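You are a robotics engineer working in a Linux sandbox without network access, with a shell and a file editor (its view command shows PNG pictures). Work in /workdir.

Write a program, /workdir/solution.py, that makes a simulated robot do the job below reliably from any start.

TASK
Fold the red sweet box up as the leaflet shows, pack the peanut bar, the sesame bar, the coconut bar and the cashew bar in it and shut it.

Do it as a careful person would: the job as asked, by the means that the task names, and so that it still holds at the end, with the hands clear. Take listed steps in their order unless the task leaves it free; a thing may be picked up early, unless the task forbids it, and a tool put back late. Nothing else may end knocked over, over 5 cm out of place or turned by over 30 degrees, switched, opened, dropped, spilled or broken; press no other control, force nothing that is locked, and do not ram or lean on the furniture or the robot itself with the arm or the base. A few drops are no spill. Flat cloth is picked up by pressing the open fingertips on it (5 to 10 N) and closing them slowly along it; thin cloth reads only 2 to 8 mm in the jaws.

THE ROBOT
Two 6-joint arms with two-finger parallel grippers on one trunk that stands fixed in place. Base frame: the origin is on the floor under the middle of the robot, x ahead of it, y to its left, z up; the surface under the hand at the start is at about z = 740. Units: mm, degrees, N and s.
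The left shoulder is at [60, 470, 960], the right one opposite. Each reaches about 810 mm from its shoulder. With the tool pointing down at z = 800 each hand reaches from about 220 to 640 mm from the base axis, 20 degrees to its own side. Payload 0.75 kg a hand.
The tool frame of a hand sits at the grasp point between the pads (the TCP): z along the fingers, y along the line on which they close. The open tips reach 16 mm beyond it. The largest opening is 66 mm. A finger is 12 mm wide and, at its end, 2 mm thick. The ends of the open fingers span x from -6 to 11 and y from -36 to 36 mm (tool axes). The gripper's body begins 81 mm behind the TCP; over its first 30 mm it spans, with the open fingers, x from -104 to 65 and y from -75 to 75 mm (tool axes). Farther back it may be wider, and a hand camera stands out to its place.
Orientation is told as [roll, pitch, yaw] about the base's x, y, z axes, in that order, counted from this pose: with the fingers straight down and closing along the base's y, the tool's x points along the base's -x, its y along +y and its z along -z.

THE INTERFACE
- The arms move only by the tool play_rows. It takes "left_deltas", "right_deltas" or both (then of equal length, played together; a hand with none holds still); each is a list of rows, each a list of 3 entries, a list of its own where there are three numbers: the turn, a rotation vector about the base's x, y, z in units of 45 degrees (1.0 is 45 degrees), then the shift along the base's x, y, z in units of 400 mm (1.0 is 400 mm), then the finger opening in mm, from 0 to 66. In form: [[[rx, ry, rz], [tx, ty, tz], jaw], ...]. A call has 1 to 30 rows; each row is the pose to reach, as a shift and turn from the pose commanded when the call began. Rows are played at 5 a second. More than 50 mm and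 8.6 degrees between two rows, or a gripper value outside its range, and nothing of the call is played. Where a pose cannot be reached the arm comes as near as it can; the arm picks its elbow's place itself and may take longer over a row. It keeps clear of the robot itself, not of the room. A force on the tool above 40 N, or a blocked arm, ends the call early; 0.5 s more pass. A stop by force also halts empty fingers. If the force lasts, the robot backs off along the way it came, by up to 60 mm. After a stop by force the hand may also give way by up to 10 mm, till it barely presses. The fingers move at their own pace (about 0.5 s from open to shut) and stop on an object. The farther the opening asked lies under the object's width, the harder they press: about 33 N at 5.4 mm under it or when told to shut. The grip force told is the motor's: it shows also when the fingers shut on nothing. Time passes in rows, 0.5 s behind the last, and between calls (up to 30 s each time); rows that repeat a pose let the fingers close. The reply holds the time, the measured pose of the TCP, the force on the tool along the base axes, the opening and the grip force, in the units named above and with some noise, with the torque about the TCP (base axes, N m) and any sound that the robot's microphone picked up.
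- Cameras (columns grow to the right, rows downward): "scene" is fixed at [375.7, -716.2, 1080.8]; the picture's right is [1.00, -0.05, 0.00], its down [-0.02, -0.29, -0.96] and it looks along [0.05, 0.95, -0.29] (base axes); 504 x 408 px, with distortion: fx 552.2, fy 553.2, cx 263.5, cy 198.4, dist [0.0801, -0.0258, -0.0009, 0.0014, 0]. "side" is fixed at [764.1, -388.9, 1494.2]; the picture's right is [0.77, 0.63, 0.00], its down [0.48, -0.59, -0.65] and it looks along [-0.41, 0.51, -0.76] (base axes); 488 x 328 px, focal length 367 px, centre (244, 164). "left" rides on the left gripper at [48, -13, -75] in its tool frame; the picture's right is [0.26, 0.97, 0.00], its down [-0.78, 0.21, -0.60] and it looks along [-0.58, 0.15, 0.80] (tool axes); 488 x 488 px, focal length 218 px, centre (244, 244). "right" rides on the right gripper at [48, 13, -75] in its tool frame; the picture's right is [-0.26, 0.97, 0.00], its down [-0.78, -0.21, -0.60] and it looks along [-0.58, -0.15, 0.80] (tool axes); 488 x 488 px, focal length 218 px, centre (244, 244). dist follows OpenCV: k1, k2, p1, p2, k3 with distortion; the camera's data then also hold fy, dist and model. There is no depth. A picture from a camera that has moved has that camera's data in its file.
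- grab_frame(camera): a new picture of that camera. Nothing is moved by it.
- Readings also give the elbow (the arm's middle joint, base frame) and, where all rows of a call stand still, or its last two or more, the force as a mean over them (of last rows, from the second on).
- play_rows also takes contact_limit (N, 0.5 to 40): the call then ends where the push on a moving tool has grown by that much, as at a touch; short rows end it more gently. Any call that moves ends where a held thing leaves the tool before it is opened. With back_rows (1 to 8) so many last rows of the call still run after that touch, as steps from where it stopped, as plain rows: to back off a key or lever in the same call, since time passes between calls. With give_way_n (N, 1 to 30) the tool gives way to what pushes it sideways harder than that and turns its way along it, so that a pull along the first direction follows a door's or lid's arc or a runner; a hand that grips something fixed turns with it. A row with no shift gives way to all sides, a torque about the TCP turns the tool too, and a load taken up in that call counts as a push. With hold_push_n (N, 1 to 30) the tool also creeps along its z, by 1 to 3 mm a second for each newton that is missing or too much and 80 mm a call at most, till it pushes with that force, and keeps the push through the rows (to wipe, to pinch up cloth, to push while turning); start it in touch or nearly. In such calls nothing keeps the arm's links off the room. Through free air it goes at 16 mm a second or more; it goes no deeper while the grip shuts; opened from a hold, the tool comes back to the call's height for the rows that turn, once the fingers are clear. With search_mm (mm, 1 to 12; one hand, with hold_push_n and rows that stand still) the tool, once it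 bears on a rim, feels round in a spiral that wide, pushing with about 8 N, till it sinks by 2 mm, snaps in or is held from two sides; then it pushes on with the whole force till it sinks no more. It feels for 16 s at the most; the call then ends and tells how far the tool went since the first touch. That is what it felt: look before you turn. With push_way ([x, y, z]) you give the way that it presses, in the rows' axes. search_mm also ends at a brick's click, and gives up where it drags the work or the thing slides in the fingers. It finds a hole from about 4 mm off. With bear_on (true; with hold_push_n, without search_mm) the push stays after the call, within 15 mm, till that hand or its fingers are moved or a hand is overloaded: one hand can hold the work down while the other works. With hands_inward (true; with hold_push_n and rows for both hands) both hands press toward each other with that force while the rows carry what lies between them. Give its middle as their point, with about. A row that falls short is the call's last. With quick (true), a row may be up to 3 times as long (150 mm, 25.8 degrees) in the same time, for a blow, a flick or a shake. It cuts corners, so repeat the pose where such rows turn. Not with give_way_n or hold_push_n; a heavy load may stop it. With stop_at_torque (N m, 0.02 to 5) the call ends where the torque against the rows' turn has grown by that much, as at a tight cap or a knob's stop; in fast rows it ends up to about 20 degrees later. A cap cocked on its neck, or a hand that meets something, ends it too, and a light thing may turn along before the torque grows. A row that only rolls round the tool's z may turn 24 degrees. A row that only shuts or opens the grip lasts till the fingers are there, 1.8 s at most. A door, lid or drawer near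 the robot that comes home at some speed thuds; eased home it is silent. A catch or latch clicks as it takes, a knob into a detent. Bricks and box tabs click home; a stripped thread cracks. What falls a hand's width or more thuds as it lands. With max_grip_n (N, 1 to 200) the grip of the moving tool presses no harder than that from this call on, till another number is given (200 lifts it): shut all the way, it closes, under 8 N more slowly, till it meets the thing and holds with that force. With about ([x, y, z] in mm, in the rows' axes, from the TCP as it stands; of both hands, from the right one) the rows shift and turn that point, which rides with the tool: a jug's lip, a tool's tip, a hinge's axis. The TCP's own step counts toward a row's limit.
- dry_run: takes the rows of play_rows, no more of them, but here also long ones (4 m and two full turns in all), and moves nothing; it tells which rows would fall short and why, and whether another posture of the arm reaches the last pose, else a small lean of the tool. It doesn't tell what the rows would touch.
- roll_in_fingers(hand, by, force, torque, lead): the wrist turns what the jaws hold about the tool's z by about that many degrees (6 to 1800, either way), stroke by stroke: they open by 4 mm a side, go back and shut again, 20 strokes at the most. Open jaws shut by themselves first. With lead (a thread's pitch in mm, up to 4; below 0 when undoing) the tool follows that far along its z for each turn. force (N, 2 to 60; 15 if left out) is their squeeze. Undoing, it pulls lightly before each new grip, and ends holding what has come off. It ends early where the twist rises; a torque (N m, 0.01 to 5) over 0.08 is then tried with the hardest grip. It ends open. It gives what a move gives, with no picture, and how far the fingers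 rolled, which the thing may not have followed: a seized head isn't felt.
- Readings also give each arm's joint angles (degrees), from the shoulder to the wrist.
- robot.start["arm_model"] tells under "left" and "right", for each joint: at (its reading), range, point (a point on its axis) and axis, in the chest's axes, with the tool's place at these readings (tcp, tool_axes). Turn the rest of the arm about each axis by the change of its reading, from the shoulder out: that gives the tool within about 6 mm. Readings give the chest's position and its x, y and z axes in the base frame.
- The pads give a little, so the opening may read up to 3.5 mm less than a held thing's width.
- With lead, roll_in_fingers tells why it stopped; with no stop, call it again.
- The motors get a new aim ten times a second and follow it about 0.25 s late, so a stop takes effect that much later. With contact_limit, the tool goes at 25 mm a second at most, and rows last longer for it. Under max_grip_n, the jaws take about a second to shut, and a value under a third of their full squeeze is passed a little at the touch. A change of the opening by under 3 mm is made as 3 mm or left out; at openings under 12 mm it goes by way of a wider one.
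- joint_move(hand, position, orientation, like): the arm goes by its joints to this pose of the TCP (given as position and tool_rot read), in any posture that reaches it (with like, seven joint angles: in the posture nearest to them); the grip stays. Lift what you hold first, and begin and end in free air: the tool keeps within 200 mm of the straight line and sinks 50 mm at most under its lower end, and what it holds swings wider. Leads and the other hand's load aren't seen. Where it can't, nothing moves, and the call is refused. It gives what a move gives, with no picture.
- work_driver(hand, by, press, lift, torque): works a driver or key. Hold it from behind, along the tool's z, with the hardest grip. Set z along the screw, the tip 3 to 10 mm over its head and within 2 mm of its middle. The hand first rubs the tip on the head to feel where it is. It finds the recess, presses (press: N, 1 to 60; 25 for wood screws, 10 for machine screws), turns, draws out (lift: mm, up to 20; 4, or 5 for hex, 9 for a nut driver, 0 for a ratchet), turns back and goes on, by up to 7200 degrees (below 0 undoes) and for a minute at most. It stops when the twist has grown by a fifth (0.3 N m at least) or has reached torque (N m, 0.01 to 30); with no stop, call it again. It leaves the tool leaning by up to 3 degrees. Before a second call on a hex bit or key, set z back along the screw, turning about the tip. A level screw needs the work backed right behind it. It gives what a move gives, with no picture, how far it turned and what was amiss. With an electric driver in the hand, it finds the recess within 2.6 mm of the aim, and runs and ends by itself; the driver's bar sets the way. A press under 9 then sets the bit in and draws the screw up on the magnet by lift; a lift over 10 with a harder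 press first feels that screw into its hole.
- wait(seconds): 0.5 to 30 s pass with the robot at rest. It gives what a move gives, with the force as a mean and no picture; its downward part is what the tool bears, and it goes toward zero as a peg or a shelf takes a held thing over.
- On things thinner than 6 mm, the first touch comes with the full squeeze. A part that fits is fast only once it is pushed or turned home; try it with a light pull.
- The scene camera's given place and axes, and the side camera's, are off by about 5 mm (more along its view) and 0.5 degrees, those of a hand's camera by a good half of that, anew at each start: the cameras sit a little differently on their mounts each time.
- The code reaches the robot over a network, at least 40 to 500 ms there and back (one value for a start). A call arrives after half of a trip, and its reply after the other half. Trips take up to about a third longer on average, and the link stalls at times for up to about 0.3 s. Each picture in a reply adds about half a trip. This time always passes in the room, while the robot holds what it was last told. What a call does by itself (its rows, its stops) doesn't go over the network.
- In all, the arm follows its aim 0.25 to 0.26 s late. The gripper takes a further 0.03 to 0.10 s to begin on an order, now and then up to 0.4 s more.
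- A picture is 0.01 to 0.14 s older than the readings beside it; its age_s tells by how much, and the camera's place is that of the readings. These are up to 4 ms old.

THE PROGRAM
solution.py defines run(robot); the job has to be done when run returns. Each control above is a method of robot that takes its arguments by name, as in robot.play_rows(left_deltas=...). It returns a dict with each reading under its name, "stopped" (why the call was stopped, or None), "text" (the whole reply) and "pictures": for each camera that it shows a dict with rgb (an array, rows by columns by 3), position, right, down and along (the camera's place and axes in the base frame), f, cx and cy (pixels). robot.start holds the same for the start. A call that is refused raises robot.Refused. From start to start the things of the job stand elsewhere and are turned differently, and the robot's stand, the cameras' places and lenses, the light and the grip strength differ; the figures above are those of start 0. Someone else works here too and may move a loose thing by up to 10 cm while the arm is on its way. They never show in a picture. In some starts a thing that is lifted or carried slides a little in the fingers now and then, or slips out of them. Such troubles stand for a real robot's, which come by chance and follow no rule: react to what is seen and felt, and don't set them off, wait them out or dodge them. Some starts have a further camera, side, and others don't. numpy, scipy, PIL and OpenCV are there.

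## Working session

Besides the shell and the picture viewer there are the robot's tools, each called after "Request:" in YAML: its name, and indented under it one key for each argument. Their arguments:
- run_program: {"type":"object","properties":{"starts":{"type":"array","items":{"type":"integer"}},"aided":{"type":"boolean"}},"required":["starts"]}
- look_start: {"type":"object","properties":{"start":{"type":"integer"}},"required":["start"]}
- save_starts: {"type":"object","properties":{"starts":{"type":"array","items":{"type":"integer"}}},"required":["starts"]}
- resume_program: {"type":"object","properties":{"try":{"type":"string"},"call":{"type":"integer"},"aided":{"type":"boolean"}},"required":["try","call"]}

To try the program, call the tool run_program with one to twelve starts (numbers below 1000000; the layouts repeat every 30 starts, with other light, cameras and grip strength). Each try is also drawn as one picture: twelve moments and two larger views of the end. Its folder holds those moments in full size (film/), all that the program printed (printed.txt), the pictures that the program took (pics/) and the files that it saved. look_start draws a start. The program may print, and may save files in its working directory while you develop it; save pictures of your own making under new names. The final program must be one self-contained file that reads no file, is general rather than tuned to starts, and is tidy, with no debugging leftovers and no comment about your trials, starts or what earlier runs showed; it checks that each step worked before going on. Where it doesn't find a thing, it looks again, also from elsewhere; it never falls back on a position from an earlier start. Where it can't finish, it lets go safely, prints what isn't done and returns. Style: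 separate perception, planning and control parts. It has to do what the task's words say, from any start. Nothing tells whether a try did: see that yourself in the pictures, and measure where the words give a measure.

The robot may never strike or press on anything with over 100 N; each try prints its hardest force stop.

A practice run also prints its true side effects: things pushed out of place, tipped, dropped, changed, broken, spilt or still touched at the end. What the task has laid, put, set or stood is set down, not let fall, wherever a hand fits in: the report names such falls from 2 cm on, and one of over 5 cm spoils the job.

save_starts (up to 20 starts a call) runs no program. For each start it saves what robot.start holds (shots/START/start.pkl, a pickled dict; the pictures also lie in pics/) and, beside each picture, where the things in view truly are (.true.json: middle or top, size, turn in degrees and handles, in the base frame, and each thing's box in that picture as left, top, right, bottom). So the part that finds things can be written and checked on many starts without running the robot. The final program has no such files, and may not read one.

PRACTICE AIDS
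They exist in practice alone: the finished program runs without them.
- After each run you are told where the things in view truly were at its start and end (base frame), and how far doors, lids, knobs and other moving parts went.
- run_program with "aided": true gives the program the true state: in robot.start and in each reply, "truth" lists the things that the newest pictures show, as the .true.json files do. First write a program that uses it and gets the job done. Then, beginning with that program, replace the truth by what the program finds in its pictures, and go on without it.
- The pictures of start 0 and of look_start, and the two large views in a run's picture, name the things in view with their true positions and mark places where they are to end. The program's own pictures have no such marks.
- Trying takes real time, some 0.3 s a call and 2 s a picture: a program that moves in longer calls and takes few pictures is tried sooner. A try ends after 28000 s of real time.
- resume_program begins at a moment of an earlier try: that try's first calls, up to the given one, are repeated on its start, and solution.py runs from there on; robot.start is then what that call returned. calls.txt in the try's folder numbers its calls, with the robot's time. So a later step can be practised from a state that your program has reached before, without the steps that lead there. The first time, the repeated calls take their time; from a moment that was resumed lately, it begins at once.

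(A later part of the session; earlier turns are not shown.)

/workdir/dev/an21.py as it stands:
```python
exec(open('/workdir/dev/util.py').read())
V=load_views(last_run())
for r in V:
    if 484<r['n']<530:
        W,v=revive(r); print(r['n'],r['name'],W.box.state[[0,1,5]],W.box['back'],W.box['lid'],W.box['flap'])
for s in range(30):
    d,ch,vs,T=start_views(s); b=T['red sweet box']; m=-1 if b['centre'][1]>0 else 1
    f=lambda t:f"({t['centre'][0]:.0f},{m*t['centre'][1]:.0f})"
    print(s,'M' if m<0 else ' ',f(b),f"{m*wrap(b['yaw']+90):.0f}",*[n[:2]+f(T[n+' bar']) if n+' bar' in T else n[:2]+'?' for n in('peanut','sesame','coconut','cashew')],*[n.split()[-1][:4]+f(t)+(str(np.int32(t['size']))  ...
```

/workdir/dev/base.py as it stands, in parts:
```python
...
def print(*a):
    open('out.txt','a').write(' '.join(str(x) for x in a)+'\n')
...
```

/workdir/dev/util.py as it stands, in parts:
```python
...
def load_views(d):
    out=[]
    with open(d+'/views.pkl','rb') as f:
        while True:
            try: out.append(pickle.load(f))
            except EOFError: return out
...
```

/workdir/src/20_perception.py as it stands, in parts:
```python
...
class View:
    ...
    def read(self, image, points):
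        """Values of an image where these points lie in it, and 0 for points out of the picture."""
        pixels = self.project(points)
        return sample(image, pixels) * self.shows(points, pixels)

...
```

```bash
cd /workdir; cat dev/x22.py; echo ------; cat dev/x28.py; echo ------; cat dev/x31.py; echo -----; cat dev/util.py; cat o.sh; cat dev/see.py
```

```text
def sides(S,to=134):
    rig=S.rig
    S.break_edges(); S.look(HANDS+('side',),{'left side':14,'right side':14})
    for h,s in SIGN.items():
        S.rest(h); S.press(OTHER[h],0,-s*10,tilt=30)
        S.scoop(h,h+' side',(0,s*142.7),S.box.R@vec(0,s,0),((14,45,80),(6,7,11)),to,7.5)
        S.look((h,'side'),{h+' side':82}); S.unpress(OTHER[h])
def ears(S):
    rig=S.rig
    for h,s in SIGN.items():
        S.rest(h); S.press(OTHER[h],0,-s*32,tilt=33)
        for e,n,to in ((-1,' front ear',136),(1,' back ear',136)):
            box=S.box; R=leaning(90,s*90)@turn((0,0,180*(e<0)))
            def grip(a): return on_panel(box.folded({h+n:a}),h+n,e*(59.2+32),s*123,1.5,R,push=UP*1.5*sind(a))
            S.pinch(h,grip(0))
            S.follow(h,[grip(a) for a in angles(0,to)]); S.dwell(); S.note('held')
            S.follow(h,[grip(a) for a in angles(to,to*.6)]); S.leave(h,jaw=24,back=40)
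            S.look((h,),{h+n:to*.6})
        S.unpress(OTHER[h])
def crease(S,h):
    rig=S.rig; o=OTHER[h]; toward=S.box.yaw+180
    S.press(o,88,0,toward+180,tilt=38,force=20)
    box=S.box; f0=box['front']; U=box.R[:,0]
    def state(f,b): return box.folded({'front':f,'top':0,'inner':b})
    def grip(f,b,**k): return on_panel(state(f,b),'inner',-121,0,1.5,leaning(90,180,90),**k)
    R=grip(47,0).R; side=-np.sign(R[2,1])
    def under(f,depth,jaw=30): return Pose(state(f,0).at(-148.5,0,0,'inner')+depth*R[:,2],R,jaw,pad(side,jaw))
    a=under(f0,10); a=a.shifted(-min(4,a.at[2]-TABLE-4)*UP)
    S.go(h,a.shifted(-16*U),back=20)
    S.follow(h,[a,under(f0+3,13),under(35,22),under(47,27.5)],step=5)
    S.follow(h,[under(47,27.5,j) for j in (20,10,3)]+[grip(47,0)]*3); snap(rig,h); S.note('pinched')
    for f,b,dn,out in ((25,25,5,4),(4,48,9,5),(2,80,11,4),(2,124,11,3)):
        S.follow(h,[grip(f,b,push=-UP*dn-U*out)],step=5); snap(rig,h); S.note(f'{f},{b}')
    S.dwell(); S.note('held')
    S.follow(h,[grip(f,b,push=p) for f,b,p in ((20,100,-4*UP),(48,76,4*U-2*UP))],step=5)
    S.dwell(4); S.note('held')
    S.follow(h,[grip(26,72)]); S.leave(h,jaw=30,back=45); S.look((h,'side'),{'front':22,'top':3,'inner':70})
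    S.unpress(o)
def fronthand(box,at,tilt,jaw,push=(0,0,0)):
    R=box.R@leaning(tilt,180,90); return Pose(at,R,jaw,pad(-np.sign(R[:,1]@box.R[:,0]),jaw),push)
def front_up(S,h):
    rig=S.rig; o=OTHER[h]; toward=S.box.yaw+180
    S.press(o,5,0,toward+180,tilt=35,force=22)
    box=S.box; U=box.R[:,0]
    def under(f,r): return fronthand(box,box.folded({'front':f}).at(-103.7+r,0,0,'front'),45,66,-UP*max(0,f-45)/12)
    a=under(box['front'],8).shifted(-3*UP)
    S.go(h,a.shifted(-18*U),back=20); S.follow(h,[a],step=5); F=3*U
    for f in (45,60,75,87):
        F=S.drive(h,[under(f,10)],U,F+U); S.note(f'f{f} F{F@U:.1f}')
    S.dwell(); S.note('held'); snap(rig,'side','scene',h,o)
    rig.move({h:[under(70,10),under(45,10).shifted(-5*U)]},step=8,free=False); S.leave(h,back=40)
    S.look((h,'side'),{'front':53}); S.unpress(o)
def roll(S,h,rn=14,rf=20,fe=86):
    rig=S.rig; o=OTHER[h]; toward=S.box.yaw+180
    S.press(o,46,0,toward+180,tilt=38,force=22)
    box=S.box; f0=box['front']; b0=box['top']+box['inner']; U=box.R[:,0]
    def state(f,b,top=None):
        top=top or np.interp(b,(b0,max(b0+1,110),180),(box['top'],box['top']+8,68)); return box.folded({'front':f,'top':top,'inner':b-top})
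    def under(f,tilt): return fronthand(box,state(f,b0).at(-103.7+rn,0,0,'front'),tilt,66,-UP*2)
    def grip(b,more=0,top=None):
        B=state(np.interp(b,(130,175),(fe,90)),b,top); N=B.at(-103.7+rn,0,0,'front'); d=(B.at(-110.4-rf,0,0,'inner')-N)@box.R
        return fronthand(box,N,max(0 if top is None else -7,np.arctan2(d[2],d[0])/DEG+more),np.linalg.norm(d))
    a=under(f0,46); S.go(h,a.shifted(-8*U),back=20); S.follow(h,[a],step=4); F=2*U
    for f,t in ((65,48),(78,53),(fe,57)):
        F=S.drive(h,[under(f,t)],U,F+U); S.note(f'f{f} F{F@U:.1f}')
    F=F-2*UP; S.follow(h,[grip(b0,4).but(push=F)]*3); S.note('gap')
    for b,du,dw in ((b0+8,-1,-1),(92,-1,-1),(104,-1,-1),(116,0,-1),(130,0,-1),(145,1,0),(160,1,1),(170,1,1),(179.5,0,1)):
        F=S.drive(h,[grip(b)]*2,[U,UP] if b<125 else U,F+du*U+dw*UP); S.note(f'{b:.0f} F{F@box.R}')
        if b in (130,170): snap(rig,'side',o)
    g=rig.goal(h); S.follow(h,[g.but(jaw=0)]*4); snap(rig,'side',o); S.note('shut'); checkpoint(rig,'shut')
    S.follow(h,[grip(180,top=90).but(jaw=0,push=F-8*UP)]); S.dwell(3); snap(rig,'side',o); S.note('held')
    S.leave(h,jaw=40,back=50); S.look((h,'side','scene')); S.unpress(OTHER[h])
def experiment(rig):
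    S=Skills(rig); h='left'; o='right'
    if CK is None: S.look((),{'left side':86,'right side':86,**{a+b:80 for a in HANDS for b in (' front ear',' back ear')}})
    S.press(h,-88,0,S.box.yaw+180); S.pitch(o,o,25,'front',33); S.look(HANDS+('side',),{'front':16}); checkpoint(rig,'pitched')
    crease(S,h); checkpoint(rig,'creased')
    if S.box['inner']<45: return
    front_up(S,h); checkpoint(rig,'frontup')
    roll(S,h); checkpoint(rig,'rolled')
------
def sides(S,to=134):
    rig=S.rig
    S.break_edges(); S.look(HANDS+('side',),{'left side':14,'right side':14})
    for h,s in SIGN.items():
        S.rest(h); S.press(OTHER[h],0,-s*10,tilt=30)
        S.scoop(h,h+' side',(0,s*142.7),S.box.R@vec(0,s,0),((14,45,80),(6,7,11)),to,7.5)
        S.look((h,'side'),{h+' side':82}); S.unpress(OTHER[h])
def ears(S):
    rig=S.rig
    for h,s in SIGN.items():
        S.rest(h); S.press(OTHER[h],0,-s*32,tilt=33)
        for e,n,to in ((-1,' front ear',136),(1,' back ear',136)):
            box=S.box; R=leaning(90,s*90)@turn((0,0,180*(e<0)))
            def grip(a): return on_panel(box.folded({h+n:a}),h+n,e*(59.2+32),s*123,1.5,R,push=UP*1.5*sind(a))
            S.pinch(h,grip(0))
            S.follow(h,[grip(a) for a in angles(0,to)]); S.dwell(); S.note('held')
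            S.follow(h,[grip(a) for a in angles(to,to*.6)]); S.leave(h,jaw=24,back=40)
            S.look((h,),{h+n:to*.6})
        S.unpress(OTHER[h])
def crease(S,h):
    rig=S.rig; o=OTHER[h]; toward=S.box.yaw+180
    S.press(o,88,0,toward+180,tilt=38,force=20)
    box=S.box; f0=box['front']; U=box.R[:,0]
    def state(f,b): return box.folded({'front':f,'top':0,'inner':b})
    def grip(f,b,**k): return on_panel(state(f,b),'inner',-121,0,1.5,leaning(90,180,90),**k)
    R=grip(47,0).R; side=-np.sign(R[2,1])
    def under(f,depth,jaw=30): return Pose(state(f,0).at(-148.5,0,0,'inner')+depth*R[:,2],R,jaw,pad(side,jaw))
    a=under(f0,10); a=a.shifted(-min(4,a.at[2]-TABLE-4)*UP)
    S.go(h,a.shifted(-16*U),back=20)
    S.follow(h,[a,under(f0+3,13),under(35,22),under(47,27.5)],step=5)
    S.follow(h,[under(47,27.5,j) for j in (20,10,3)]+[grip(47,0)]*3); snap(rig,h); S.note('pinched')
    for f,b,dn,out in ((25,25,5,4),(4,48,9,5),(2,80,11,4),(2,124,11,3)):
        S.follow(h,[grip(f,b,push=-UP*dn-U*out)],step=5); snap(rig,h); S.note(f'{f},{b}')
    S.dwell(); S.note('held')
    S.follow(h,[grip(f,b,push=p) for f,b,p in ((20,100,-4*UP),(48,76,4*U-2*UP))],step=5)
    S.dwell(4); S.note('held')
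    S.follow(h,[grip(26,72)]); S.leave(h,jaw=30,back=45); S.look((h,'side'),{'front':22,'top':3,'inner':70})
    S.unpress(o)
def fronthand(box,at,tilt,jaw,push=(0,0,0)):
    R=box.R@leaning(tilt,180,90); return Pose(at,R,jaw,pad(-np.sign(R[:,1]@box.R[:,0]),jaw),push)
def front_up(S,h):
    rig=S.rig; o=OTHER[h]; toward=S.box.yaw+180
    S.press(o,5,0,toward+180,tilt=35,force=22)
    box=S.box; U=box.R[:,0]
    def under(f,r): return fronthand(box,box.folded({'front':f}).at(-103.7+r,0,0,'front'),45,66,-UP*max(0,f-45)/12)
    a=under(box['front'],8).shifted(-3*UP)
    S.go(h,a.shifted(-18*U),back=20); S.follow(h,[a],step=5); F=3*U
    for f in (45,60,75,87):
        F=S.drive(h,[under(f,10)],U,F+U); S.note(f'f{f} F{F@U:.1f}')
    S.dwell(); S.note('held'); snap(rig,'side','scene',h,o)
    rig.move({h:[under(70,10),under(45,10).shifted(-5*U)]},step=8,free=False); S.leave(h,back=40)
    S.look((h,'side'),{'front':53}); S.unpress(o)
def roll(S,h,rn=14,rf=20,fe=86,v=40):
    rig=S.rig; o=OTHER[h]; toward=S.box.yaw+180
    S.press(o,46,v-15,toward+180,tilt=38,force=22)
    box=S.box; f0=box['front']; b0=box['top']+box['inner']; U=box.R[:,0]
    def state(f,b):
        top=np.interp(b,(b0,max(b0+1,110),180),(box['top'],box['top']+8,68)); return box.folded({'front':f,'top':top,'inner':b-top})
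    def under(f,tilt): return fronthand(box,state(f,b0).at(-103.7+rn,v,0,'front'),tilt,66,-UP*2)
    def grip(b,more=0):
        B=state(np.interp(b,(130,175),(fe,90)),b); e=np.interp(b,(110,160),(0,7)); N=B.at(-103.7+rn+e,v,0,'front'); d=(B.at(-110.4-rf-e,v,0,'inner')-N)@box.R
        return fronthand(box,N,max(0,np.arctan2(d[2],d[0])/DEG+more),np.linalg.norm(d))
    a=under(f0,46); S.go(h,a.shifted(-8*U),back=20); S.follow(h,[a],step=4); F=2*U
    for f,t in ((65,48),(78,53),(fe,57)):
        F=S.drive(h,[under(f,t)],U,F+U)
    F=F-2*UP; S.follow(h,[grip(b0,4).but(push=F)]*3); S.note('gap')
    for b,du,dw in ((b0+8,-1,-1),(92,-1,-1),(104,-1,-1),(116,0,-1),(130,0,-1),(145,1,-1),(160,1,0),(170,1,0),(179.5,0,1)):
        F=S.drive(h,[grip(b)]*2,[U,UP],F+du*U+dw*UP)
        if b in (130,160): snap(rig,'side'); S.note(f'{b:.0f} F{F@box.R}')
    g=rig.goal(h); S.follow(h,[g.but(jaw=0)]*4); snap(rig,'side',o); S.note('shut'); checkpoint(rig,'shut')
def click(S,h):
    rig=S.rig; o=OTHER[h]
    g=rig.goal(h); g=g.but(at=rig.pose(h,g.point).at,jaw=0,push=-8*UP)
    S.follow(h,[g]); S.unpress(o); S.look((o,'side')); box=S.box
    p=Pose(box.at(-55.5,-58,48.5),box.R@leaning(28,-80,180))
    S.go(o,p.shifted(6*UP),via=box.R@vec(80,0,15)); rig.sounds=[]
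    for F,G in ((4,8),(10,10),(16,14),(21,17),(25,20),(28,22)):
        heard=bool(rig.sounds)
        rig.move({o:[p.but(push=-F*UP)],h:[g.but(push=-G*UP)]},step=3,free=False); S.dwell(1.5)
        if heard: break
    snap(rig,'side'); show(rig,f'F{F}'); S.unpress(o,box.R@vec(90,0,25)); S.rest(o); S.leave(h,jaw=30,back=50); S.look((h,o,'side'),{'front':90,'top':85,'inner':95})
def back_up(S):
    rig=S.rig; h='right'; o='left'; box=S.box; U=box.R[:,0]
    hold=Pose(box.at(-59.2,0,22),box.R@leaning(0,180,90)); S.pinch(o,hold,30)
    S.follow(o,[hold.turned(box.at(-64,0,0),-box.R[:,1]*a).but(push=-2*UP) for a in (3,6.5)]); snap(rig,'side',h); S.note('tilted')
    def grip(k,**kw): return on_panel(box.folded({'back':k}),'flap',230,0,1.5,leaning(90,0,90),**kw)
    def under(k,depth,tilt,jaw=44):
        R=box.R@leaning(tilt,0,90); return Pose(box.folded({'back':k}).at(251.2,0,0,'flap')+depth*R[:,2],R,jaw,pad(-np.sign(R[2,1]),jaw))
    a=Pose(box.at(240,0,6),box.R@leaning(44,0,90),66); a=a.but(point=pad(-np.sign(a.R[2,1]),66))
    S.go(h,a.shifted(26*U),back=20); S.follow(h,[a,a.shifted(10*UP)],step=8); snap(rig,'side',h); S.note('under')
    S.leave(o,jaw=30,back=45); S.press(o,20,0,box.yaw+180,tilt=28,force=20); snap(rig,'side',h); S.note('pressed')
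    S.follow(h,[under(14,16,48,56),under(24,19,54),under(34,21,56)],step=8); snap(rig,'side',h); S.note('lifted')
    S.follow(h,[under(34,21,56,j) for j in (30,18,8)]+[grip(34)]*3); S.note('pinched')
    S.follow(h,[grip(k) for k in angles(34,88)],step=15); S.dwell(); snap(rig,'side'); S.note('held')
    S.follow(h,[grip(k) for k in angles(88,54)],step=15); S.leave(h,jaw=30,back=40); S.look((h,'side'),{'back':52})
def wing(S,side,to=118):
    rig=S.rig; h='right'; s=SIGN[side]; n=side+' wing'; box=S.box
    R=leaning(90,s*10,s*10+90)
    def grip(a): return on_panel(box.folded({n:a}),n,190,s*120,1.5,R)
    grip=S.handy(h,grip,0,to); S.pinch(h,grip(0)); S.follow(h,[grip(a) for a in angles(0,to)]); S.dwell(); snap(rig,'side'); S.note('held')
    S.follow(h,[grip(a) for a in angles(to,to*.6)]); S.leave(h,jaw=20,back=45); S.look((h,'side'),{n:69})
def wing_v(S,side,to=143,r=21):
    rig=S.rig; h='right'; s=SIGN[side]; n=side+' wing'; box=S.box
    def grip(a):
        B=box.folded({n:a}); return straddling(B,('lid',185,s*(97.1-r)),(n,185,s*(97.1+r)),-B.axes[INDEX['lid']][:,0],SLANT,LIKE[side]*B.axes[INDEX['lid']][:,2])
    S.double_over(h,S.handy(h,grip,box[n],to),box[n],to); S.leave(h,jaw=50,back=45); S.look((h,'side'),{n:85})
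def flap(S,to=108):
    rig=S.rig; h='right'; box=S.box; k0=box['back']
    def grip(a): return on_panel(box.folded({'back':k0-16*min(1,a/to),'flap':a}),'flap',231,-30,1.5,leaning(90,0,90))
    S.pinch(h,grip(0)); S.follow(h,[grip(a) for a in angles(0,to)],step=10); S.dwell(); snap(rig,'side'); S.note('held')
    S.follow(h,[grip(a) for a in angles(to,to*.58)],step=10); S.leave(h,jaw=26,back=40); S.look((h,'side'),{'flap':62,'back':43})
FLIP={'left':180,'right':0}; LIKE={'left':1,'right':1}; SLANT=0
def experiment(rig):
    S=Skills(rig); h='left'; o='right'
    if CK is None: S.look((),{'left side':88,'right side':88,'front':53,'top':20,'inner':47,**{a+b:85 for a in HANDS for b in (' front ear',' back ear')}})
    if CK is None: roll(S,h)
    click(S,h); checkpoint(rig,'locked')
    if CK and S.box['front']<80: return
    back_up(S); checkpoint(rig,'back')
    for side in HANDS: log(side); wing(S,side); wing_v(S,side)
    checkpoint(rig,'wings')
------
ALL=('right','side','scene')
def back_up(S):
    rig=S.rig; h='right'; o='left'; box=S.box; U=box.R[:,0]
    def wall(box): return Pose(box.at(-59.2,0,22),box.R@leaning(0,180,90))
    S.pinch(o,wall(box),30); end=box.state.copy(); end[[0,1,5]]=398,0,-83
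    S.follow(o,[wall(Box(end))],step=15)
    for n,v in zip(('x','y','yaw'),end[[0,1,5]]): S.world.expect(n,v,3)
    S.look(('right','scene')); box=S.box; hold=wall(box); U=box.R[:,0]
    S.follow(o,[hold.turned(box.at(-64,0,0),-box.R[:,1]*a).but(push=-2*UP) for a in (3,6.5)])
    def grip(k,l,pull=0,lag=0):
        p=on_panel(box.folded({'back':k,'lid':l,'flap':-lag}),'flap',231,-35,1.5,leaning(90,0,90)); return p.but(push=-pull*p.R[:,2])
    def under(k,l,depth,tilt,jaw=44):
        R=box.R@leaning(tilt,0,90); return Pose(box.folded({'back':k,'lid':l}).at(251.2,-35,0,'flap')+depth*R[:,2],R,jaw,pad(-np.sign(R[2,1]),jaw))
    a=Pose(box.at(240,-35,6),box.R@leaning(44,0,90),66); a=a.but(point=pad(-np.sign(a.R[2,1]),66))
    S.go(h,a.shifted(26*U),back=20); S.follow(h,[a,a.shifted(10*UP)],step=8)
    S.leave(o,jaw=30,back=45); S.press(o,10,45,box.yaw+180,tilt=27,force=22)
    S.follow(h,[under(9,7,16,48,56),under(16,10,19,54),under(23,13,20,54)],step=8)
    S.follow(h,[under(23,13,20,54,j) for j in (30,18,8)]+[grip(23,13)]*3); S.note('pinched')
    for k,l,T,lag in ((38,16,6,6),(54,19,8,12),(72,20,8,16),(86,19,7,18)):
        S.follow(h,[grip(k,l,T,lag)],step=12); snap(rig,'side'); S.note(f'{k},{l}')
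    S.dwell(); S.follow(h,[grip(70,14,0,8),grip(50,9)],step=15); S.leave(h,jaw=30,back=40); S.look(ALL,{'back':49,'lid':9})
def wing(S,side,to=118):
    rig=S.rig; h='right'; s=SIGN[side]; n=side+' wing'; box=S.box
    R=leaning(90,s*10,s*10+90)
    def grip(a): return on_panel(box.folded({n:a}),n,190,s*120,1.5,R)
    grip=S.handy(h,grip,0,to); S.pinch(h,grip(0)); S.note('pinched'); S.follow(h,[grip(a) for a in angles(0,to)]); S.dwell(); snap(rig,'side',h); S.note('held')
    S.follow(h,[grip(a) for a in angles(to,to*.6)]); S.leave(h,jaw=20,back=45); S.look(ALL,{n:69})
def wing_v(S,side,to=154,r=25):
    rig=S.rig; h='right'; s=SIGN[side]; n=side+' wing'; box=S.box
    def grip(a):
        B=box.folded({n:a}); return straddling(B,('lid',183,s*(97.1-r)),(n,183,s*(97.1+r)),-B.axes[INDEX['lid']][:,0],0,B.axes[INDEX['lid']][:,2])
    grip=S.handy(h,grip,box[n],to); V=box.R[:,1]; F=-s*3*V
    S.go(h,grip(box[n]-20),back=35)
    for a in (110,135,152,to):
        F=S.drive(h,[grip(a)],V,F,most=12)
    snap(rig,'side'); S.note(f'{a} F{F@V:.1f}')
    S.dwell(); rig.move({h:[grip(120),grip(85)]},step=8,free=False); S.leave(h,jaw=56,back=45); S.look(ALL,{n:90})
def hold_front(S,h,force=20,v=25):
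    box=S.box; p=Pose(box.at(-59,v,45),box.R@leaning(38,180,90))
    S.go(h,p.shifted(6*UP),within=2); S.rig.move({h:[p,p.but(push=-force*UP)]},step=4,free=False)
def flap(S,to=100):
    rig=S.rig; h='right'; S.unpress('left'); hold_front(S,'left'); box=S.box; k0=box['back']
    def grip(a): return on_panel(box.folded({'back':k0-7*min(1,a/to),'flap':a}),'flap',229,-30,1.5,leaning(90,0,90))
    S.pinch(h,grip(0)); S.follow(h,[grip(a) for a in angles(0,to)],step=10); S.dwell(); snap(rig,'side',h); S.note('held')
    S.follow(h,[grip(a) for a in angles(to,to*.56)],step=10); S.leave(h,jaw=26,back=40); S.look(ALL,{'flap':56,'back':43,'lid':9})
def bar_at(rig,name):
    if type(rig.robot.r).__name__=='Fake': return {'cashew':(554,-292,40),'coconut':(255,-311,60),'peanut':(338,253,-105),'sesame':(494,212,89)}[name]
    snap(rig,'scene'); t=rig.robot.T[name+' bar']; return t['centre'][0]-2.5,t['centre'][1],t['yaw']
def move_bar(S,h,name,to,floor=TABLE,opening=52,grab=9):
    rig=S.rig; x,y,yaw=bar_at(rig,name); far=cKDTree([[0,0,9999]])
    def at(x,y,yaw,lean,z=TABLE): return Pose((x,y,z+grab),leaning(lean,yaw,yaw),opening)
    def worth(ab):
        e=min(ease(S.world,h,[p],far) for p in ab)
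        return -999 if e<0 else min(e,25)-0.03*abs(posture(S.world,h,ab[0])-posture(S.world,h,ab[1]))[5]-20*(1+ab[0].R[2,2])
    a,b=max(((at(x,y,yaw+i,t),at(to[0],to[1],to[2]+j,t,floor)) for i in (0,180) for j in (0,180) for t in (0,12,-12,22,-22)),key=worth)
    S.go(h,a.shifted(22*UP),back=30,within=1.5); rig.move({h:[a]},step=10); show(rig,'at bar',[h]); rig.move({h:[a.but(jaw=0)]*7},free=False,max_grip_n=5)
    S.follow(h,[a.but(jaw=0).shifted(62*UP)],step=25); b=b.but(jaw=0)
    S.go(h,b.shifted(3*UP),via=56*UP); S.follow(h,[b.but(push=-3*UP)],step=3); S.note('down')
    rig.move({h:[b.but(jaw=40)]*3+[b.but(jaw=40).shifted(70*UP)]},step=20,max_grip_n=200); log(name,S.box.local(vec(*bar_at(rig,name)[:2],TABLE)))
def pack(S):
    S.unpress('left'); S.look(ALL)
    for h,name,v in (('left','sesame',62),('left','peanut',21.5),('right','coconut',-62),('right','cashew',-20.5)):
        p=S.box.at(1.6,v); move_bar(S,h,name,(p[0],p[1],S.box.yaw),TABLE+3)
def close(S,v=-15):
    rig=S.rig; h='right'; o='left'; S.rest(h); hold_front(S,o); S.look(ALL); box=S.box; k0,l0,f0=box['back'],box['lid'],box['flap']; U=box.R[:,0]
    def state(k,l,f=f0): return box.folded({'back':k,'lid':l,'flap':f})
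    def tip(k,l,s,tilt,jaw):
        R=box.R@leaning(tilt,0,90); return Pose(state(k,l).at(103.4+s,v,0,'lid'),R,jaw,pad(np.sign(R[2,1]),jaw))
    def both(k,l,s=47):
        B=state(k,l); d=(B.at(103.4+s,v,0,'lid')-B.at(103.4-11,v,0,'back'))@box.R
        return tip(k,l,s,np.arctan2(d[2],-d[0])/DEG,np.linalg.norm(d))
    a=tip(k0,l0,88,76,0).shifted(-4*box.axes[INDEX['lid']][:,2]); S.go(h,a.shifted(-6*box.axes[INDEX['lid']][:,2]),back=40)
    for p in (tip(60,8,82,68,0).shifted(3*U),tip(82,12,66,58,0).shifted(2*U),tip(88,28,54,52,20),tip(88,44,48,48,45),both(88,56)):
        S.follow(h,[p],step=10); snap(rig,'side'); S.note('raise')
    S.dwell(4); S.unpress(o,box.R@vec(-50,0,35)); S.look(('left','side','scene'),{'back':88,'lid':56}); checkpoint(rig,'half'); tuck(S,v)
def tuck(S,v=-15):
    rig=S.rig; h='right'; o='left'; box=S.box; U=box.R[:,0]; l0,f0=box['lid'],box['flap']; k0=box['back']
    def state(k,l,f=f0): return box.folded({'back':k,'lid':l,'flap':f})
    def both(k,l,s=47):
        B=state(k,l); A=B.at(103.4+s,v,0,'lid'); d=(A-B.at(103.4-11,v,0,'back'))@box.R; R=box.R@leaning(np.arctan2(d[2],-d[0])/DEG,0,90); jaw=np.linalg.norm(d)
        return Pose(A,R,jaw,pad(np.sign(R[2,1]),jaw))
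    def guide(k,l,f,r=19): return Pose(state(k,l,f).at(218.9+r,0,-1,'flap'),box.R@leaning(48,180,90))
    a=guide(k0,l0,f0); S.go(o,a.shifted(-6*box.axes[INDEX['flap']][:,2]),back=35); snap(rig,'side',o)
    for l,f,F in ((l0,f0+15,3),(l0,f0+30,5),(l0+4,102,6),(70,104,6),(77,102,6),(82,98,6)):
        D=-state(88,l).axes[INDEX['lid']][:,0]
        rig.move({o:[guide(88,l,f).but(push=F*D)],h:[both(88,l).but(push=-F*U)]},step=5,swing=4,free=False); snap(rig,'side'); S.note(f'{l:.0f},{f:.0f}')
    snap(rig,o,'scene'); S.leave(o,back=30); snap(rig,'side',o); S.note('left off')
    p=Pose(box.at(-42,0,45),box.R@leaning(40,180,90)); S.go(o,p.shifted(24*UP),within=2); rig.sounds=[]
    for F in (3,10,18):
        rig.move({o:[p.but(push=-F*UP)],h:[both(90,90).but(push=-(3+F/4)*U)]},step=5,swing=4,free=False); S.dwell(1.5); snap(rig,'side'); show(rig,f'F{F}')
    checkpoint(rig,'pressed'); S.dwell(); S.leave(h,back=50); snap(rig,'side'); S.note('right off'); S.unpress(o); S.look(ALL); S.dwell(15); S.look(ALL)
def experiment(rig):
    S=Skills(rig)
    if CK is None: S.look((),{'left side':88,'right side':88,'front':90,'top':85,'inner':95,'back':45,'lid':5,'left wing':83,'right wing':87,**{a+b:85 for a in HANDS for b in (' front ear',' back ear')}}); S.press('left',10,45,S.box.yaw+180,tilt=27)
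    for side in HANDS: log(side); wing_v(S,side,168)
    checkpoint(rig,'wings'); flap(S,108); checkpoint(rig,'flap'); pack(S); checkpoint(rig,'packed'); close(S)
-----
import sys,pickle,glob,json,time,os
sys.path.insert(0,'/workdir')
from mont import mont
for _f in sorted(glob.glob('/workdir/src/[0-8]*.py')): exec(compile(open(_f).read(),_f,'exec'))
np.set_printoptions(precision=2,suppress=True,linewidth=220)
K6=[0,1,3,4,5,6]
def draw(box,v,scale=1,gamma=0.8):
    im=cv2.resize((255*(v.rgb/255.)**gamma).astype(np.uint8),None,fx=scale,fy=scale).copy(); k=RIM[:,0].astype(int)
    n=box.axes[k][:,:,2]; P=np.einsum('nij,nj->ni',box.axes[k][:,:,:2],RIM[:,1:3])+box.origins[k]; P=P+n*CARD*(((v.eye-P)*n).sum(1)>0)[:,None]
    vis=(box.first_hit(v.eye,P-v.eye)[1]>1-2/np.linalg.norm(P-v.eye,axis=1))&((P-v.eye)@v.R[:,2]>20)
    for p in (v.project(P[vis])+.5)*scale-.5: cv2.circle(im,(int(round(p[0])),int(round(p[1]))),max(0,int(scale)-1),(0,255,255),-1)
    return im
def start_views(s):
    d=pickle.load(open(f'/workdir/shots/{s}/start.pkl','rb'))
    ch={h:Chain(d['arm_model'][h],d['chest position'],d['chest axes']) for h in HANDS}
    vs=[View(n,p) for n,p in d['pictures'].items()]
    for v in vs:
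        if v.name in HANDS:
            o,a=camera_mount(v.name); R=v.told_R@a.T; v.q=ch[v.name].solve(v.told_eye-R@o,R,ch[v.name].at)[0]; v.gap=66
    T={}
    for f in glob.glob(f'/workdir/shots/{s}/pics/*.true.json'):
        for t in json.load(open(f))['things']: T[t['name']]=t
    return d,ch,vs,T
def load_views(d):
    out=[]
    with open(d+'/views.pkl','rb') as f:
        while True:
            try: out.append(pickle.load(f))
            except EOFError: return out
def revive(r):
    ch={}
    for h,c in r['chains'].items(): ch[h]=Chain.__new__(Chain); ch[h].__dict__.update(c)
    W=World(ch); W.x=r['x'].copy(); W.cov=r['cov'].copy(); v=View(r['name'],r['pic']); v.q=r['q']; v.gap=r['gap']; W.place(v); return W,v
def last_run(): return sorted(glob.glob('/workdir/runs/*'))[-1]
def load_states(d):
    out=[]
    with open(d+'/states.pkl','rb') as f:
        while True:
            try: out.append(pickle.load(f))
            except EOFError: return out
#!/bin/bash
d=$(ls -d /workdir/runs/*|tail -1); sed -E "s/ \['stopped in row.*//; s/; the commanded pose is now the measured one//; s/ (${1:-zzz}):[-0-9.]+//g" $d/out.txt | cut -c1-230
"""python3 dev/see.py run camera n1,n2.. [scale] [x0,y0,x1,y1] [draw]: montage of the views taken at/after these call numbers"""
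exec(open('/workdir/dev/util.py').read())
d=last_run() if sys.argv[1]=='last' else glob.glob(f'/workdir/runs/{sys.argv[1]}_*')[0]
V=load_views(d); ims=[]; labs=[]; scale=float(sys.argv[4]) if len(sys.argv)>4 else 1
for cam in sys.argv[2].split(','):
    for n in sys.argv[3].split(','):
        r=min((r for r in V if r['name']==cam),key=lambda r:abs(r['n']-int(n))); W,v=revive(r)
        im=draw(W.box,v,scale) if 'draw' in sys.argv else cv2.resize((255*(v.rgb/255.)**0.75).astype(np.uint8),None,fx=scale,fy=scale,interpolation=cv2.INTER_CUBIC)
        if len(sys.argv)>5 and ',' in sys.argv[5]:
            x0,y0,x1,y1=[int(float(a)*scale) for a in sys.argv[5].split(',')]; im=im[y0:y1,x0:x1]
        ims.append(np.ascontiguousarray(im)); labs.append(f"{cam} {r['n']}")
mont(ims,'/workdir/tmp/see.png',min(len(ims),max(1,1500//ims[0].shape[1])),labels=labs)
```

```bash
cd /workdir; ls runs; cat > dev/t2.py <<'E'
exec(open('/workdir/dev/util.py').read())
for k in sys.argv[1:]:
    d=glob.glob(f'/workdir/runs/{k}_*')[0]; V=load_views(d)
    print(k,' '.join(f"{r['n']}{r['name'][0] if r['name']!='side' else 'X'}" for r in V))
E
python3 dev/t2.py 032 034 041 042 044 045 046; cat mont.py
```

```text
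003_start2
004_start2
005_start2
006_start2
006_start27
006_start3
007_start2
008_start2
009_start2
010_start2
011_start2
012_start2
013_start2
014_start2
015_start2
016_start2
017_start2
018_start2
019_start2
020_start2
021_start2
022_start2
023_start2
024_start2
025_start2
026_start2
027_start2
028_start2
029_start2
030_start2
031_start2
032_start2
033_start2
034_start2
035_start2
036_start2
037_start2
038_start2
039_start2
040_start2
041_start2
042_start2
043_start2
044_start2
045_start2
046_start2
032 16l 17r 26l 27r 36l 37r 38X 51l 52X 65r 66X 82l 91l 109r 120r 130l 131r 132X 148l 149r 150X 166l 167X 197X 198s 199l 208X 209s 210l 219l 220X 221s
034 148l 149r 150X 162l 164l 166l 168l 170l 176l 177X 192X 193s 194l 195r 198l 199X 222X 223r 233X 234r 237X 238r 241X 242r 244l 245X 246s
041 225X 236X 246X 247r 250r 251X 257X 260X 263X
042 250r 251X 265X 269l 270r 271X 278X 279r 285X 286r 291X 292r 294X 295r 299X 302r 303X 312X 315r 316X 328r 329X 337X 340r 341X 355r 356X
044 272s 284s 285s 298s 306r 307s 323X 325X 327X 329X 333r 334X 335s 343X 344r 347r 348X 349s 357X 358r 360r 361X 362s 370X 371r 374r 375X 376s 386X 387r 389r 390X 391s 402X 403r 406r 407X 408s
045 397X 399X 401X 405X 409r 410X 411s 417X 419X 423X 430X 434r 435X 436s 447X 448r 451r 452X 453s 455r 456X 457s 458s 470s 471s
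046 445X 449r 450X 451s 462X 466r 467X 468s 482X 483r 486r 487X 488s 490r 491X 492s 493s 504s 505s 519s 520s 534s 535s 547s 552r 553X 554s 559X 561X 563X 565X 567X 570l 571X 572s 577X 578l 580X 582X 584X 586X 588X 590X 591l 592s 594X 595l 602X 605X 608X 611X 613r 614X 615s 617r 618X 619s
import sys, numpy as np
from PIL import Image, ImageDraw
def mont(files, out, cols=3, scale=1.0, crop=None, labels=None):
    ims=[]
    for i,f in enumerate(files):
        im=Image.open(f).convert('RGB') if isinstance(f,str) else Image.fromarray(f)
        if crop: im=im.crop(crop)
        if scale!=1: im=im.resize((int(im.width*scale),int(im.height*scale)),Image.LANCZOS)
        d=ImageDraw.Draw(im); d.text((3,3),labels[i] if labels else (f[-28:] if isinstance(f,str) else str(i)),fill=(255,255,0))
        ims.append(im)
    w=max(i.width for i in ims); h=max(i.height for i in ims)
    rows=(len(ims)+cols-1)//cols
    M=Image.new('RGB',(w*cols,h*rows))
    for i,im in enumerate(ims): M.paste(im,((i%cols)*w,(i//cols)*h))
    M.save(out)
if __name__=='__main__':
    mont(sys.argv[4:],sys.argv[1],int(sys.argv[2]),float(sys.argv[3]))
```

```bash
cd /workdir; python3 dev/an21.py | head -50; sed -E "s/ \['stopped in row.*//" runs/046_start2/out.txt | grep -v 'held thing' | cut -c1-200 | tail -70
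```

```text
486 right [402.18   0.82 -81.82] 43.0 9.0 56.0
487 side [402.18   0.82 -81.82] 43.0 9.0 56.0
488 scene [402.18   0.82 -81.82] 43.0 9.0 56.0
490 right [399.     5.73 -82.23] 40.68681383174989 5.676568057174339 63.14153153775797
491 side [399.     5.73 -82.23] 40.68681383174989 5.676568057174339 63.14153153775797
492 scene [399.     5.73 -82.23] 40.68681383174989 5.676568057174339 63.14153153775797
493 scene [398.04   6.38 -81.99] 40.575529497810905 4.919885458503391 62.958810836823275
504 scene [398.04   6.38 -81.99] 40.575529497810905 4.919885458503391 62.958810836823275
505 scene [398.04   6.38 -81.99] 40.575529497810905 4.919885458503391 62.958810836823275
519 scene [398.04   6.38 -81.99] 40.575529497810905 4.919885458503391 62.958810836823275
520 scene [398.04   6.38 -81.99] 40.575529497810905 4.919885458503391 62.958810836823275
0 M (389,-110) -20 pe(467,-295) se(582,-400) co(348,155) ca(483,179) ['si']
1 M (365,-93) 11 pe(340,-356) se(462,-325) co(343,159) ca(431,179) ['si']
2   (380,-21) -1 pe(338,253) se(489,209) co(281,-263) ca(376,-287) ['si']
3 M (359,-85) 2 pe(429,-305) se(528,-328) co(351,112) ca(455,186) ['si']
4 M (355,-31) -38 pe(275,-224) se(330,-362) co(242,190) ca(519,247) ['si']
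5 M (342,-26) 28 pe(287,-240) se(533,-224) co(378,285) ca(479,199) ['si']
6 M (346,-89) 28 pe(360,-399) se(237,-364) co(307,167) ca(420,109) ['si']
7 M (363,-121) 19 pe(457,-369) se(279,-307) co(277,192) ca(454,88) ['si']
8 M (413,-86) 67 pe(277,-374) se(458,-350) co(417,222) ca(270,119) ['si']
9 M (366,-148) 37 pe(487,-382) se(329,-418) co(301,80) ca(527,116) ['si']
10   (439,-52) 114 pe(255,286) se(358,290) co(302,-238) ca(592,-231) ['si']
11 M (350,-56) 22 pe(228,-425) se(326,-358) co(252,176) ca(499,181) ['si']
12 M (353,-50) 16 pe(467,-269) se(563,-250) co(259,171) ca(601,224) ['si']
13 M (322,-28) 29 pe(273,-272) se(438,-254) co(405,243) ca(490,216) ['si']
14   (292,-32) 8 pe(351,216) se(505,207) co(395,-333) ca(296,-227) ['si']
15 M (316,-74) -12 pe(336,-349) se(290,-230) co(233,205) ca(518,223) ['si']
16 M (354,-118) 27 pe(350,-354) se(484,-291) co(344,213) ca(346,130) ['si']
17   (400,-85) 24 pe(541,119) se(338,170) co(338,-301) ca(452,-342) ['si']
18 M (378,-71) 15 pe(356,-250) se(327,-336) co(567,181) ca(423,250) ['si']
19 M (346,-94) 13 pe(307,-366) se(524,-387) co(266,166) ca(385,153) ['si']
20   (349,-66) -1 pe(324,150) se(482,143) co(248,-299) ca(486,-267) ['si']
21 M (370,-122) 6 pe(362,-367) se(544,-317) co(533,137) ca(328,146) ['si']
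22   (367,-60) 16 pe(573,139) se(425,207) co(319,-379) ca(394,-279) ['si']
23 M (305,-6) 31 pe(573,-299) se(274,-286) co(321,261) ca(513,170) ['si']
24 M (308,-132) 34 pe(291,-320) se(498,-399) co(528,86) ca(359,91) ['si']
25 M (351,-44) 16 pe(271,-308) se(324,-227) co(281,261) ca(391,201) ['si']
26 M (320,-53) 17 pe(361,-262) se(473,-351) co(241,235) ca(370,224) ['si']
27   (351,-10) 7 pe(474,266) se(295,314) co(263,-213) ca(411,-240) ['si']
28 M (345,-121) -5 pe(269,-333) se(532,-318) co(284,104) ca(482,112) ['si']
29 M (348,-6) 7 pe(595,-330) se(360,-319) co(364,196) ca(492,260) ['si']
left
   ? call 437  right {'flap': 0}
445 168 F-1.7  r[132.9  72.   95.4] e[-0.6 -1.  -3.3] f[-3 16 -3] g8 front:89.3 top:83.6 inner:95.3 back:45.6 lid:6.0 flap:1.3 ls:88.6 lbe:84.8 lw:164.3 rbe:84.8 box[404   1 741] y-82
451 look ('right', 'side', 'scene') 394 [400.4   1.3 -81.7] front:89.3 top:83.6 inner:95.3 back:47.3 lid:5.9 flap:1.5 ls:88.6 lfe:89.5 lbe:85.0 lw:97.8 box[404   1 741] y-82
right
   ? call 452  right {'lid': 0, 'flap': 0}
462 168 F2.1  r[132.4 -72.6  99.2] e[ 0.2  0.4 -0.3] f[-3  7 -3] g9 front:89.3 top:83.6 inner:95.3 back:47.1 lid:5.9 flap:1.5 ls:88.6 lfe:89.5 lbe:85.0 rw:163.2 box[405   1 741] y-82
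468 look ('right', 'side', 'scene') 448 [402.2   0.8 -81.8] front:89.3 top:83.6 inner:95.3 back:47.3 lid:6.1 flap:1.5 ls:88.6 lbe:85.0 lw:97.8 rw:94.7 box[404   1 741] y-82
CHECKPOINT wings 468
   ? call 480  right {'hand': -16, 'limit': 0}
483 held  r[163.8 -30.4 115.1] e[-1.4 -0.4  0. ] f[ 6 -4  0] g2 front:90.3 top:87.6 inner:92.0 back:36.9 lid:6.0 flap:107.5 ls:88.9 lbe:83.7 lw:97.8 rw:94.7 box[401   3 742] y-82 TILT1
   ? call 484  right {'hand': -2}
   not seen: back
488 look ('right', 'side', 'scene') 384 [399.    5.7 -82.2] front:89.6 top:88.5 inner:92.0 lid:5.6 flap:62.9 ls:88.9 lbe:84.4 lw:97.8 rs:88.9 rw:94.7 box[401   3 742] y-82
CHECKPOINT flap 488
492 look ('right', 'side', 'scene') 384 [398.    6.4 -82. ] front:89.2 top:88.5 inner:90.5 lid:4.9 flap:62.8 ls:88.9 lbe:84.3 lw:97.8 rs:88.9 rw:94.7 box[400   5 741] y-82
496 at bar  l[-189.1  122.8   12.1] e[1.5 1.6 3.2] f[-1 -1  0] g52 front:89.2 top:88.5 inner:90.5 back:40.2 lid:4.9 flap:62.8 lw:97.8 rbe:84.3 rw:94.7 box[400   5 741] y-82
502 down  l[ 2.2 62.3 12.2] e[0.6 0.3 0.2] f[-9 -6  6] g34 r[157.8 -24.8 165.7] e[0.  1.4 2.1] f[-1  0  0] g26 front:89.3 top:88.5 inner:90.5 back:40.2 lid:4.9 flap:62.8 ls:88.9 lbe:84.3 lw:97.8 rw:94
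sesame [ 1.6 65.9 -0. ]
510 at bar  l[-253.4  -28.6    9. ] e[-0.5 -1.  -0. ] f[ 0  1 -2] g52 front:89.3 back:40.2 lid:4.9 flap:62.8 lw:97.8 rbe:84.3 rw:94.7 box[403   6 741] y-83
517 down  l[ 0.4 20.1 10.6] e[-1.2 -1.4 -1.4] f[3 2 7] g34 r[157.8 -24.6 166.3] e[0.  1.6 2.7] f[0 0 0] g26 front:89.3 top:88.5 inner:90.5 back:40.2 lid:4.9 flap:62.8 ls:88.9 lbe:84.2 rs:88.9 rbe:84.3
peanut [ 1.4 21.5 -0. ]
523 at bar  r[ 294.9 -185.7    8.6] e[ 0.5 -0.3 -0.4] f[ 2 -3 -2] g52 front:89.3 top:88.5 inner:90.5 back:19.9 lid:2.4 ls:88.9 lbe:79.2 lw:97.8 rs:88.9 rbe:79.9 box[415  33 741] y-87
532 down  l[-198.   -19.9  152.1] e[0.5 0.7 2.1] f[0 1 0] g66 r[ -1.  -54.4  20.9] e[-2.6  7.6  8.9] f[-1  6 24] g34 front:89.3 top:88.5 inner:90.5 back:22.9 lid:2.9 ls:88.9 lbe:79.7 rs:88.7 rbe:79.3 
coconut [ -1.  -74.1   0. ]
540 at bar  r[317.  109.9   9.7] e[-0.2 -2.4  0.7] f[ 0 -1  0] g52 front:89.2 top:88.5 inner:90.5 lid:3.2 flap:62.8 lw:97.8 rs:88.7 box[395  23 741] y-86
545 down  l[-197.8  -19.9  152.6] e[0.7 0.7 2.6] f[0 1 0] g66 r[  2.1 -20.6  13.3] e[ 0.5 -0.1  1.3] f[ 6 -7 11] g34 front:89.2 top:88.5 inner:90.5 back:23.5 lid:3.2 ls:88.9 lbe:79.9 rs:88.7 rbe:79.6 
cashew [  0.3 -21.8   0. ]
CHECKPOINT packed 547
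554 look ('right', 'side', 'scene') 515 [392.5  21.7 -85.4] front:89.4 top:88.5 inner:90.5 back:23.8 flap:62.8 ls:88.9 lbe:80.1 rs:88.9 rfe:89.7 rw:94.6 box[395  23 741] y-86
   ? call 555  right {'table': -24}
   ? call 556  right {'table': -24}
   ? call 557  right {'table': -24}
   ? call 558  right {'table': -16}
559 raise  r[118.8 -14.6 104.6] e[ 0.7  0.4 -7.7] f[ 0  0 -7] g0 front:89.3 top:88.8 inner:90.5 back:57.9 lid:7.0 flap:62.7 ls:88.9 lw:97.8 rfe:89.6 rw:94.6 box[395  23 741] y-86
561 raise  r[ 69.7 -14.2 101.2] e[ 2.5  0.8 -6.6] f[ 6 -7  3] g0 front:89.3 top:88.8 inner:90.5 back:81.2 lid:9.9 flap:62.7 ls:88.9 lw:97.8 rfe:89.5 rw:94.6 box[395  23 741] y-86
563 raise  r[47.7 -7.8 85.8] e[ 6.   7.2 -5.7] f[ 9 -6  5] g19 front:89.3 top:88.8 inner:90.5 back:90.7 lid:20.9 flap:62.7 ls:88.9 lbe:90.1 rbe:90.1 rw:94.6 box[395  23 742] y-86
565 raise  r[36.4 -8.7 77.9] e[ 3.4  6.3 -1. ] f[ 6 -4  7] g46 front:89.3 top:88.8 inner:90.5 back:90.6 lid:38.4 flap:62.7 ls:89.0 lbe:90.1 lw:97.8 rbe:90.1 box[395  23 741] y-86
567 raise  r[28.4 -8.3 70.2] e[ 1.6  6.7 -0.9] f[ 6 -5  8] g56 front:89.3 top:88.9 inner:90.5 back:90.6 lid:52.1 flap:62.8 ls:89.0 lbe:90.1 lw:97.7 rbe:90.1 box[395  23 741] y-86
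572 look ('left', 'side', 'scene') 423 [391.2  22.6 -85.3] front:89.2 top:88.8 inner:90.2 back:90.6 lid:52.6 flap:50.3 lbe:90.0 lw:97.7 rbe:90.0 rw:94.6 box[394  25 741] y-85
CHECKPOINT half 572
580 53,65  l[-42.7  -0.8 108. ] e[ 0.7 -0.8 -1.5] f[-8 -7  3] g0 r[ 27.7 -13.4  69.9] e[-1.   1.6 -3.4] f[1 2 3] g55 front:89.2 top:88.8 inner:90.2 back:90.6 lid:53.1 flap:65.6 lbe:90.0 rs:89.0 rbe:90
582 53,80  l[-41.2  -0.2 103.6] e[ 0.  -0.2 -1.4] f[-7 -3  6] g0 r[ 28.3 -14.9  69.1] e[-0.3  0.1 -4.1] f[2 1 4] g55 front:89.2 top:88.8 inner:90.2 back:88.3 lid:57.2 flap:73.2 lbe:89.4 rs:89.0 rbe:89
584 57,102  l[-41.6   0.5  90.5] e[-1.6  0.5 -2.2] f[-10  -3   6] g0 r[ 26.8 -14.2  65.9] e[ 0.2  0.8 -4.8] f[ 9  0 -4] g56 front:89.2 top:88.8 inner:90.2 back:83.8 lid:67.8 flap:89.3 lbe:89.0 rfe:89.
586 70,104  l[-49.4   0.8  67.4] e[-1.3  0.8  0.3] f[-5  0  6] g0 r[ 21.3 -13.6  56.9] e[ 0.3  1.4 -4.4] f[ 15 -10   6] g54 front:89.2 top:88.8 inner:90.2 back:85.1 lid:79.2 flap:87.2 lbe:89.1 rfe:89.
588 77,102  l[-55.3   3.1  52.1] e[-4.2  3.1 -1.3] f[-6  0  5] g0 r[ 17.3 -13.2  57.4] e[-1.7  1.8  1.5] f[ 18 -10  13] g53 front:89.5 top:88.8 inner:90.2 back:90.6 lid:73.2 flap:95.8 lbe:90.1 rfe:89.
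590 82,98  l[-53.5   0.9  44. ] e[-0.6  0.9  0.5] f[-7 -1  6] g0 r[ 14.9 -12.4  52.7] e[-3.1  2.6  0.8] f[14 -7  7] g53 front:89.2 top:88.8 inner:90.2 back:90.6 lid:79.9 flap:103.8 lbe:90.0 rfe:89.5 r
595 left off  l[-74.5   2.7  64.8] e[0.7 2.7 1.3] f[2 0 0] g0 r[  7.8 -20.   51.7] e[-10.2  -5.   -0.3] f[ 7 -6  5] g53 front:89.2 top:88.8 inner:90.2 back:90.0 lid:81.2 flap:95.5 lbe:89.5 rfe:89.5 rb
602 F3  l[-43.1  -1.7  41.2] e[-1.1 -1.7 -3.8] f[0 0 3] g0 r[  5.3 -20.6  42.6] e[-10.3  -5.6  -1.2] f[10 -7  5] g50 front:89.3 top:88.8 inner:90.2 back:89.8 lid:93.0 flap:87.1 lbe:90.8 rfe:89.5 rbe:9
605 F10  l[-44.2  -2.4  39.8] e[-2.2 -2.4 -5.2] f[2 0 9] g0 r[  4.9 -20.7  42.3] e[-10.7  -5.7  -1.5] f[ 8 -6  4] g50 front:89.3 top:88.8 inner:90.2 back:90.2 lid:93.1 flap:87.0 lbe:91.1 rfe:89.5 rbe:
608 F18  l[-43.7  -2.2  39.5] e[-1.7 -2.2 -5.5] f[ 0  0 18] g0 r[  4.1 -21.8  41.9] e[-11.5  -6.8  -1.9] f[4 0 4] g51 front:89.3 top:88.8 inner:90.3 back:89.6 lid:93.7 flap:86.3 lbe:90.2 rfe:89.5 rbe:
CHECKPOINT pressed 608
611 right off  r[ 29.9 -14.   83.4] e[ 1.8  1.  -8.9] f[-7  6 -1] g50 front:89.3 top:88.8 inner:90.3 back:89.4 lid:93.9 flap:86.0 ls:89.5 lw:96.8 rfe:89.5 rbe:89.7 box[387  34 741] y-86
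615 look ('right', 'side', 'scene') 344 [384.8  32.8 -85.9] front:89.3 top:88.8 inner:90.3 back:89.0 lid:94.3 flap:85.6 ls:89.5 lw:96.8 rs:89.5 rw:93.5 box[387  34 741] y-86
619 look ('right', 'side', 'scene') 344 [382.3  32.7 -85.9] front:89.3 top:88.8 inner:90.3 back:89.0 lid:94.3 flap:85.6 ls:89.5 rs:89.5 rw:93.5 box[387  34 741] y-86
```

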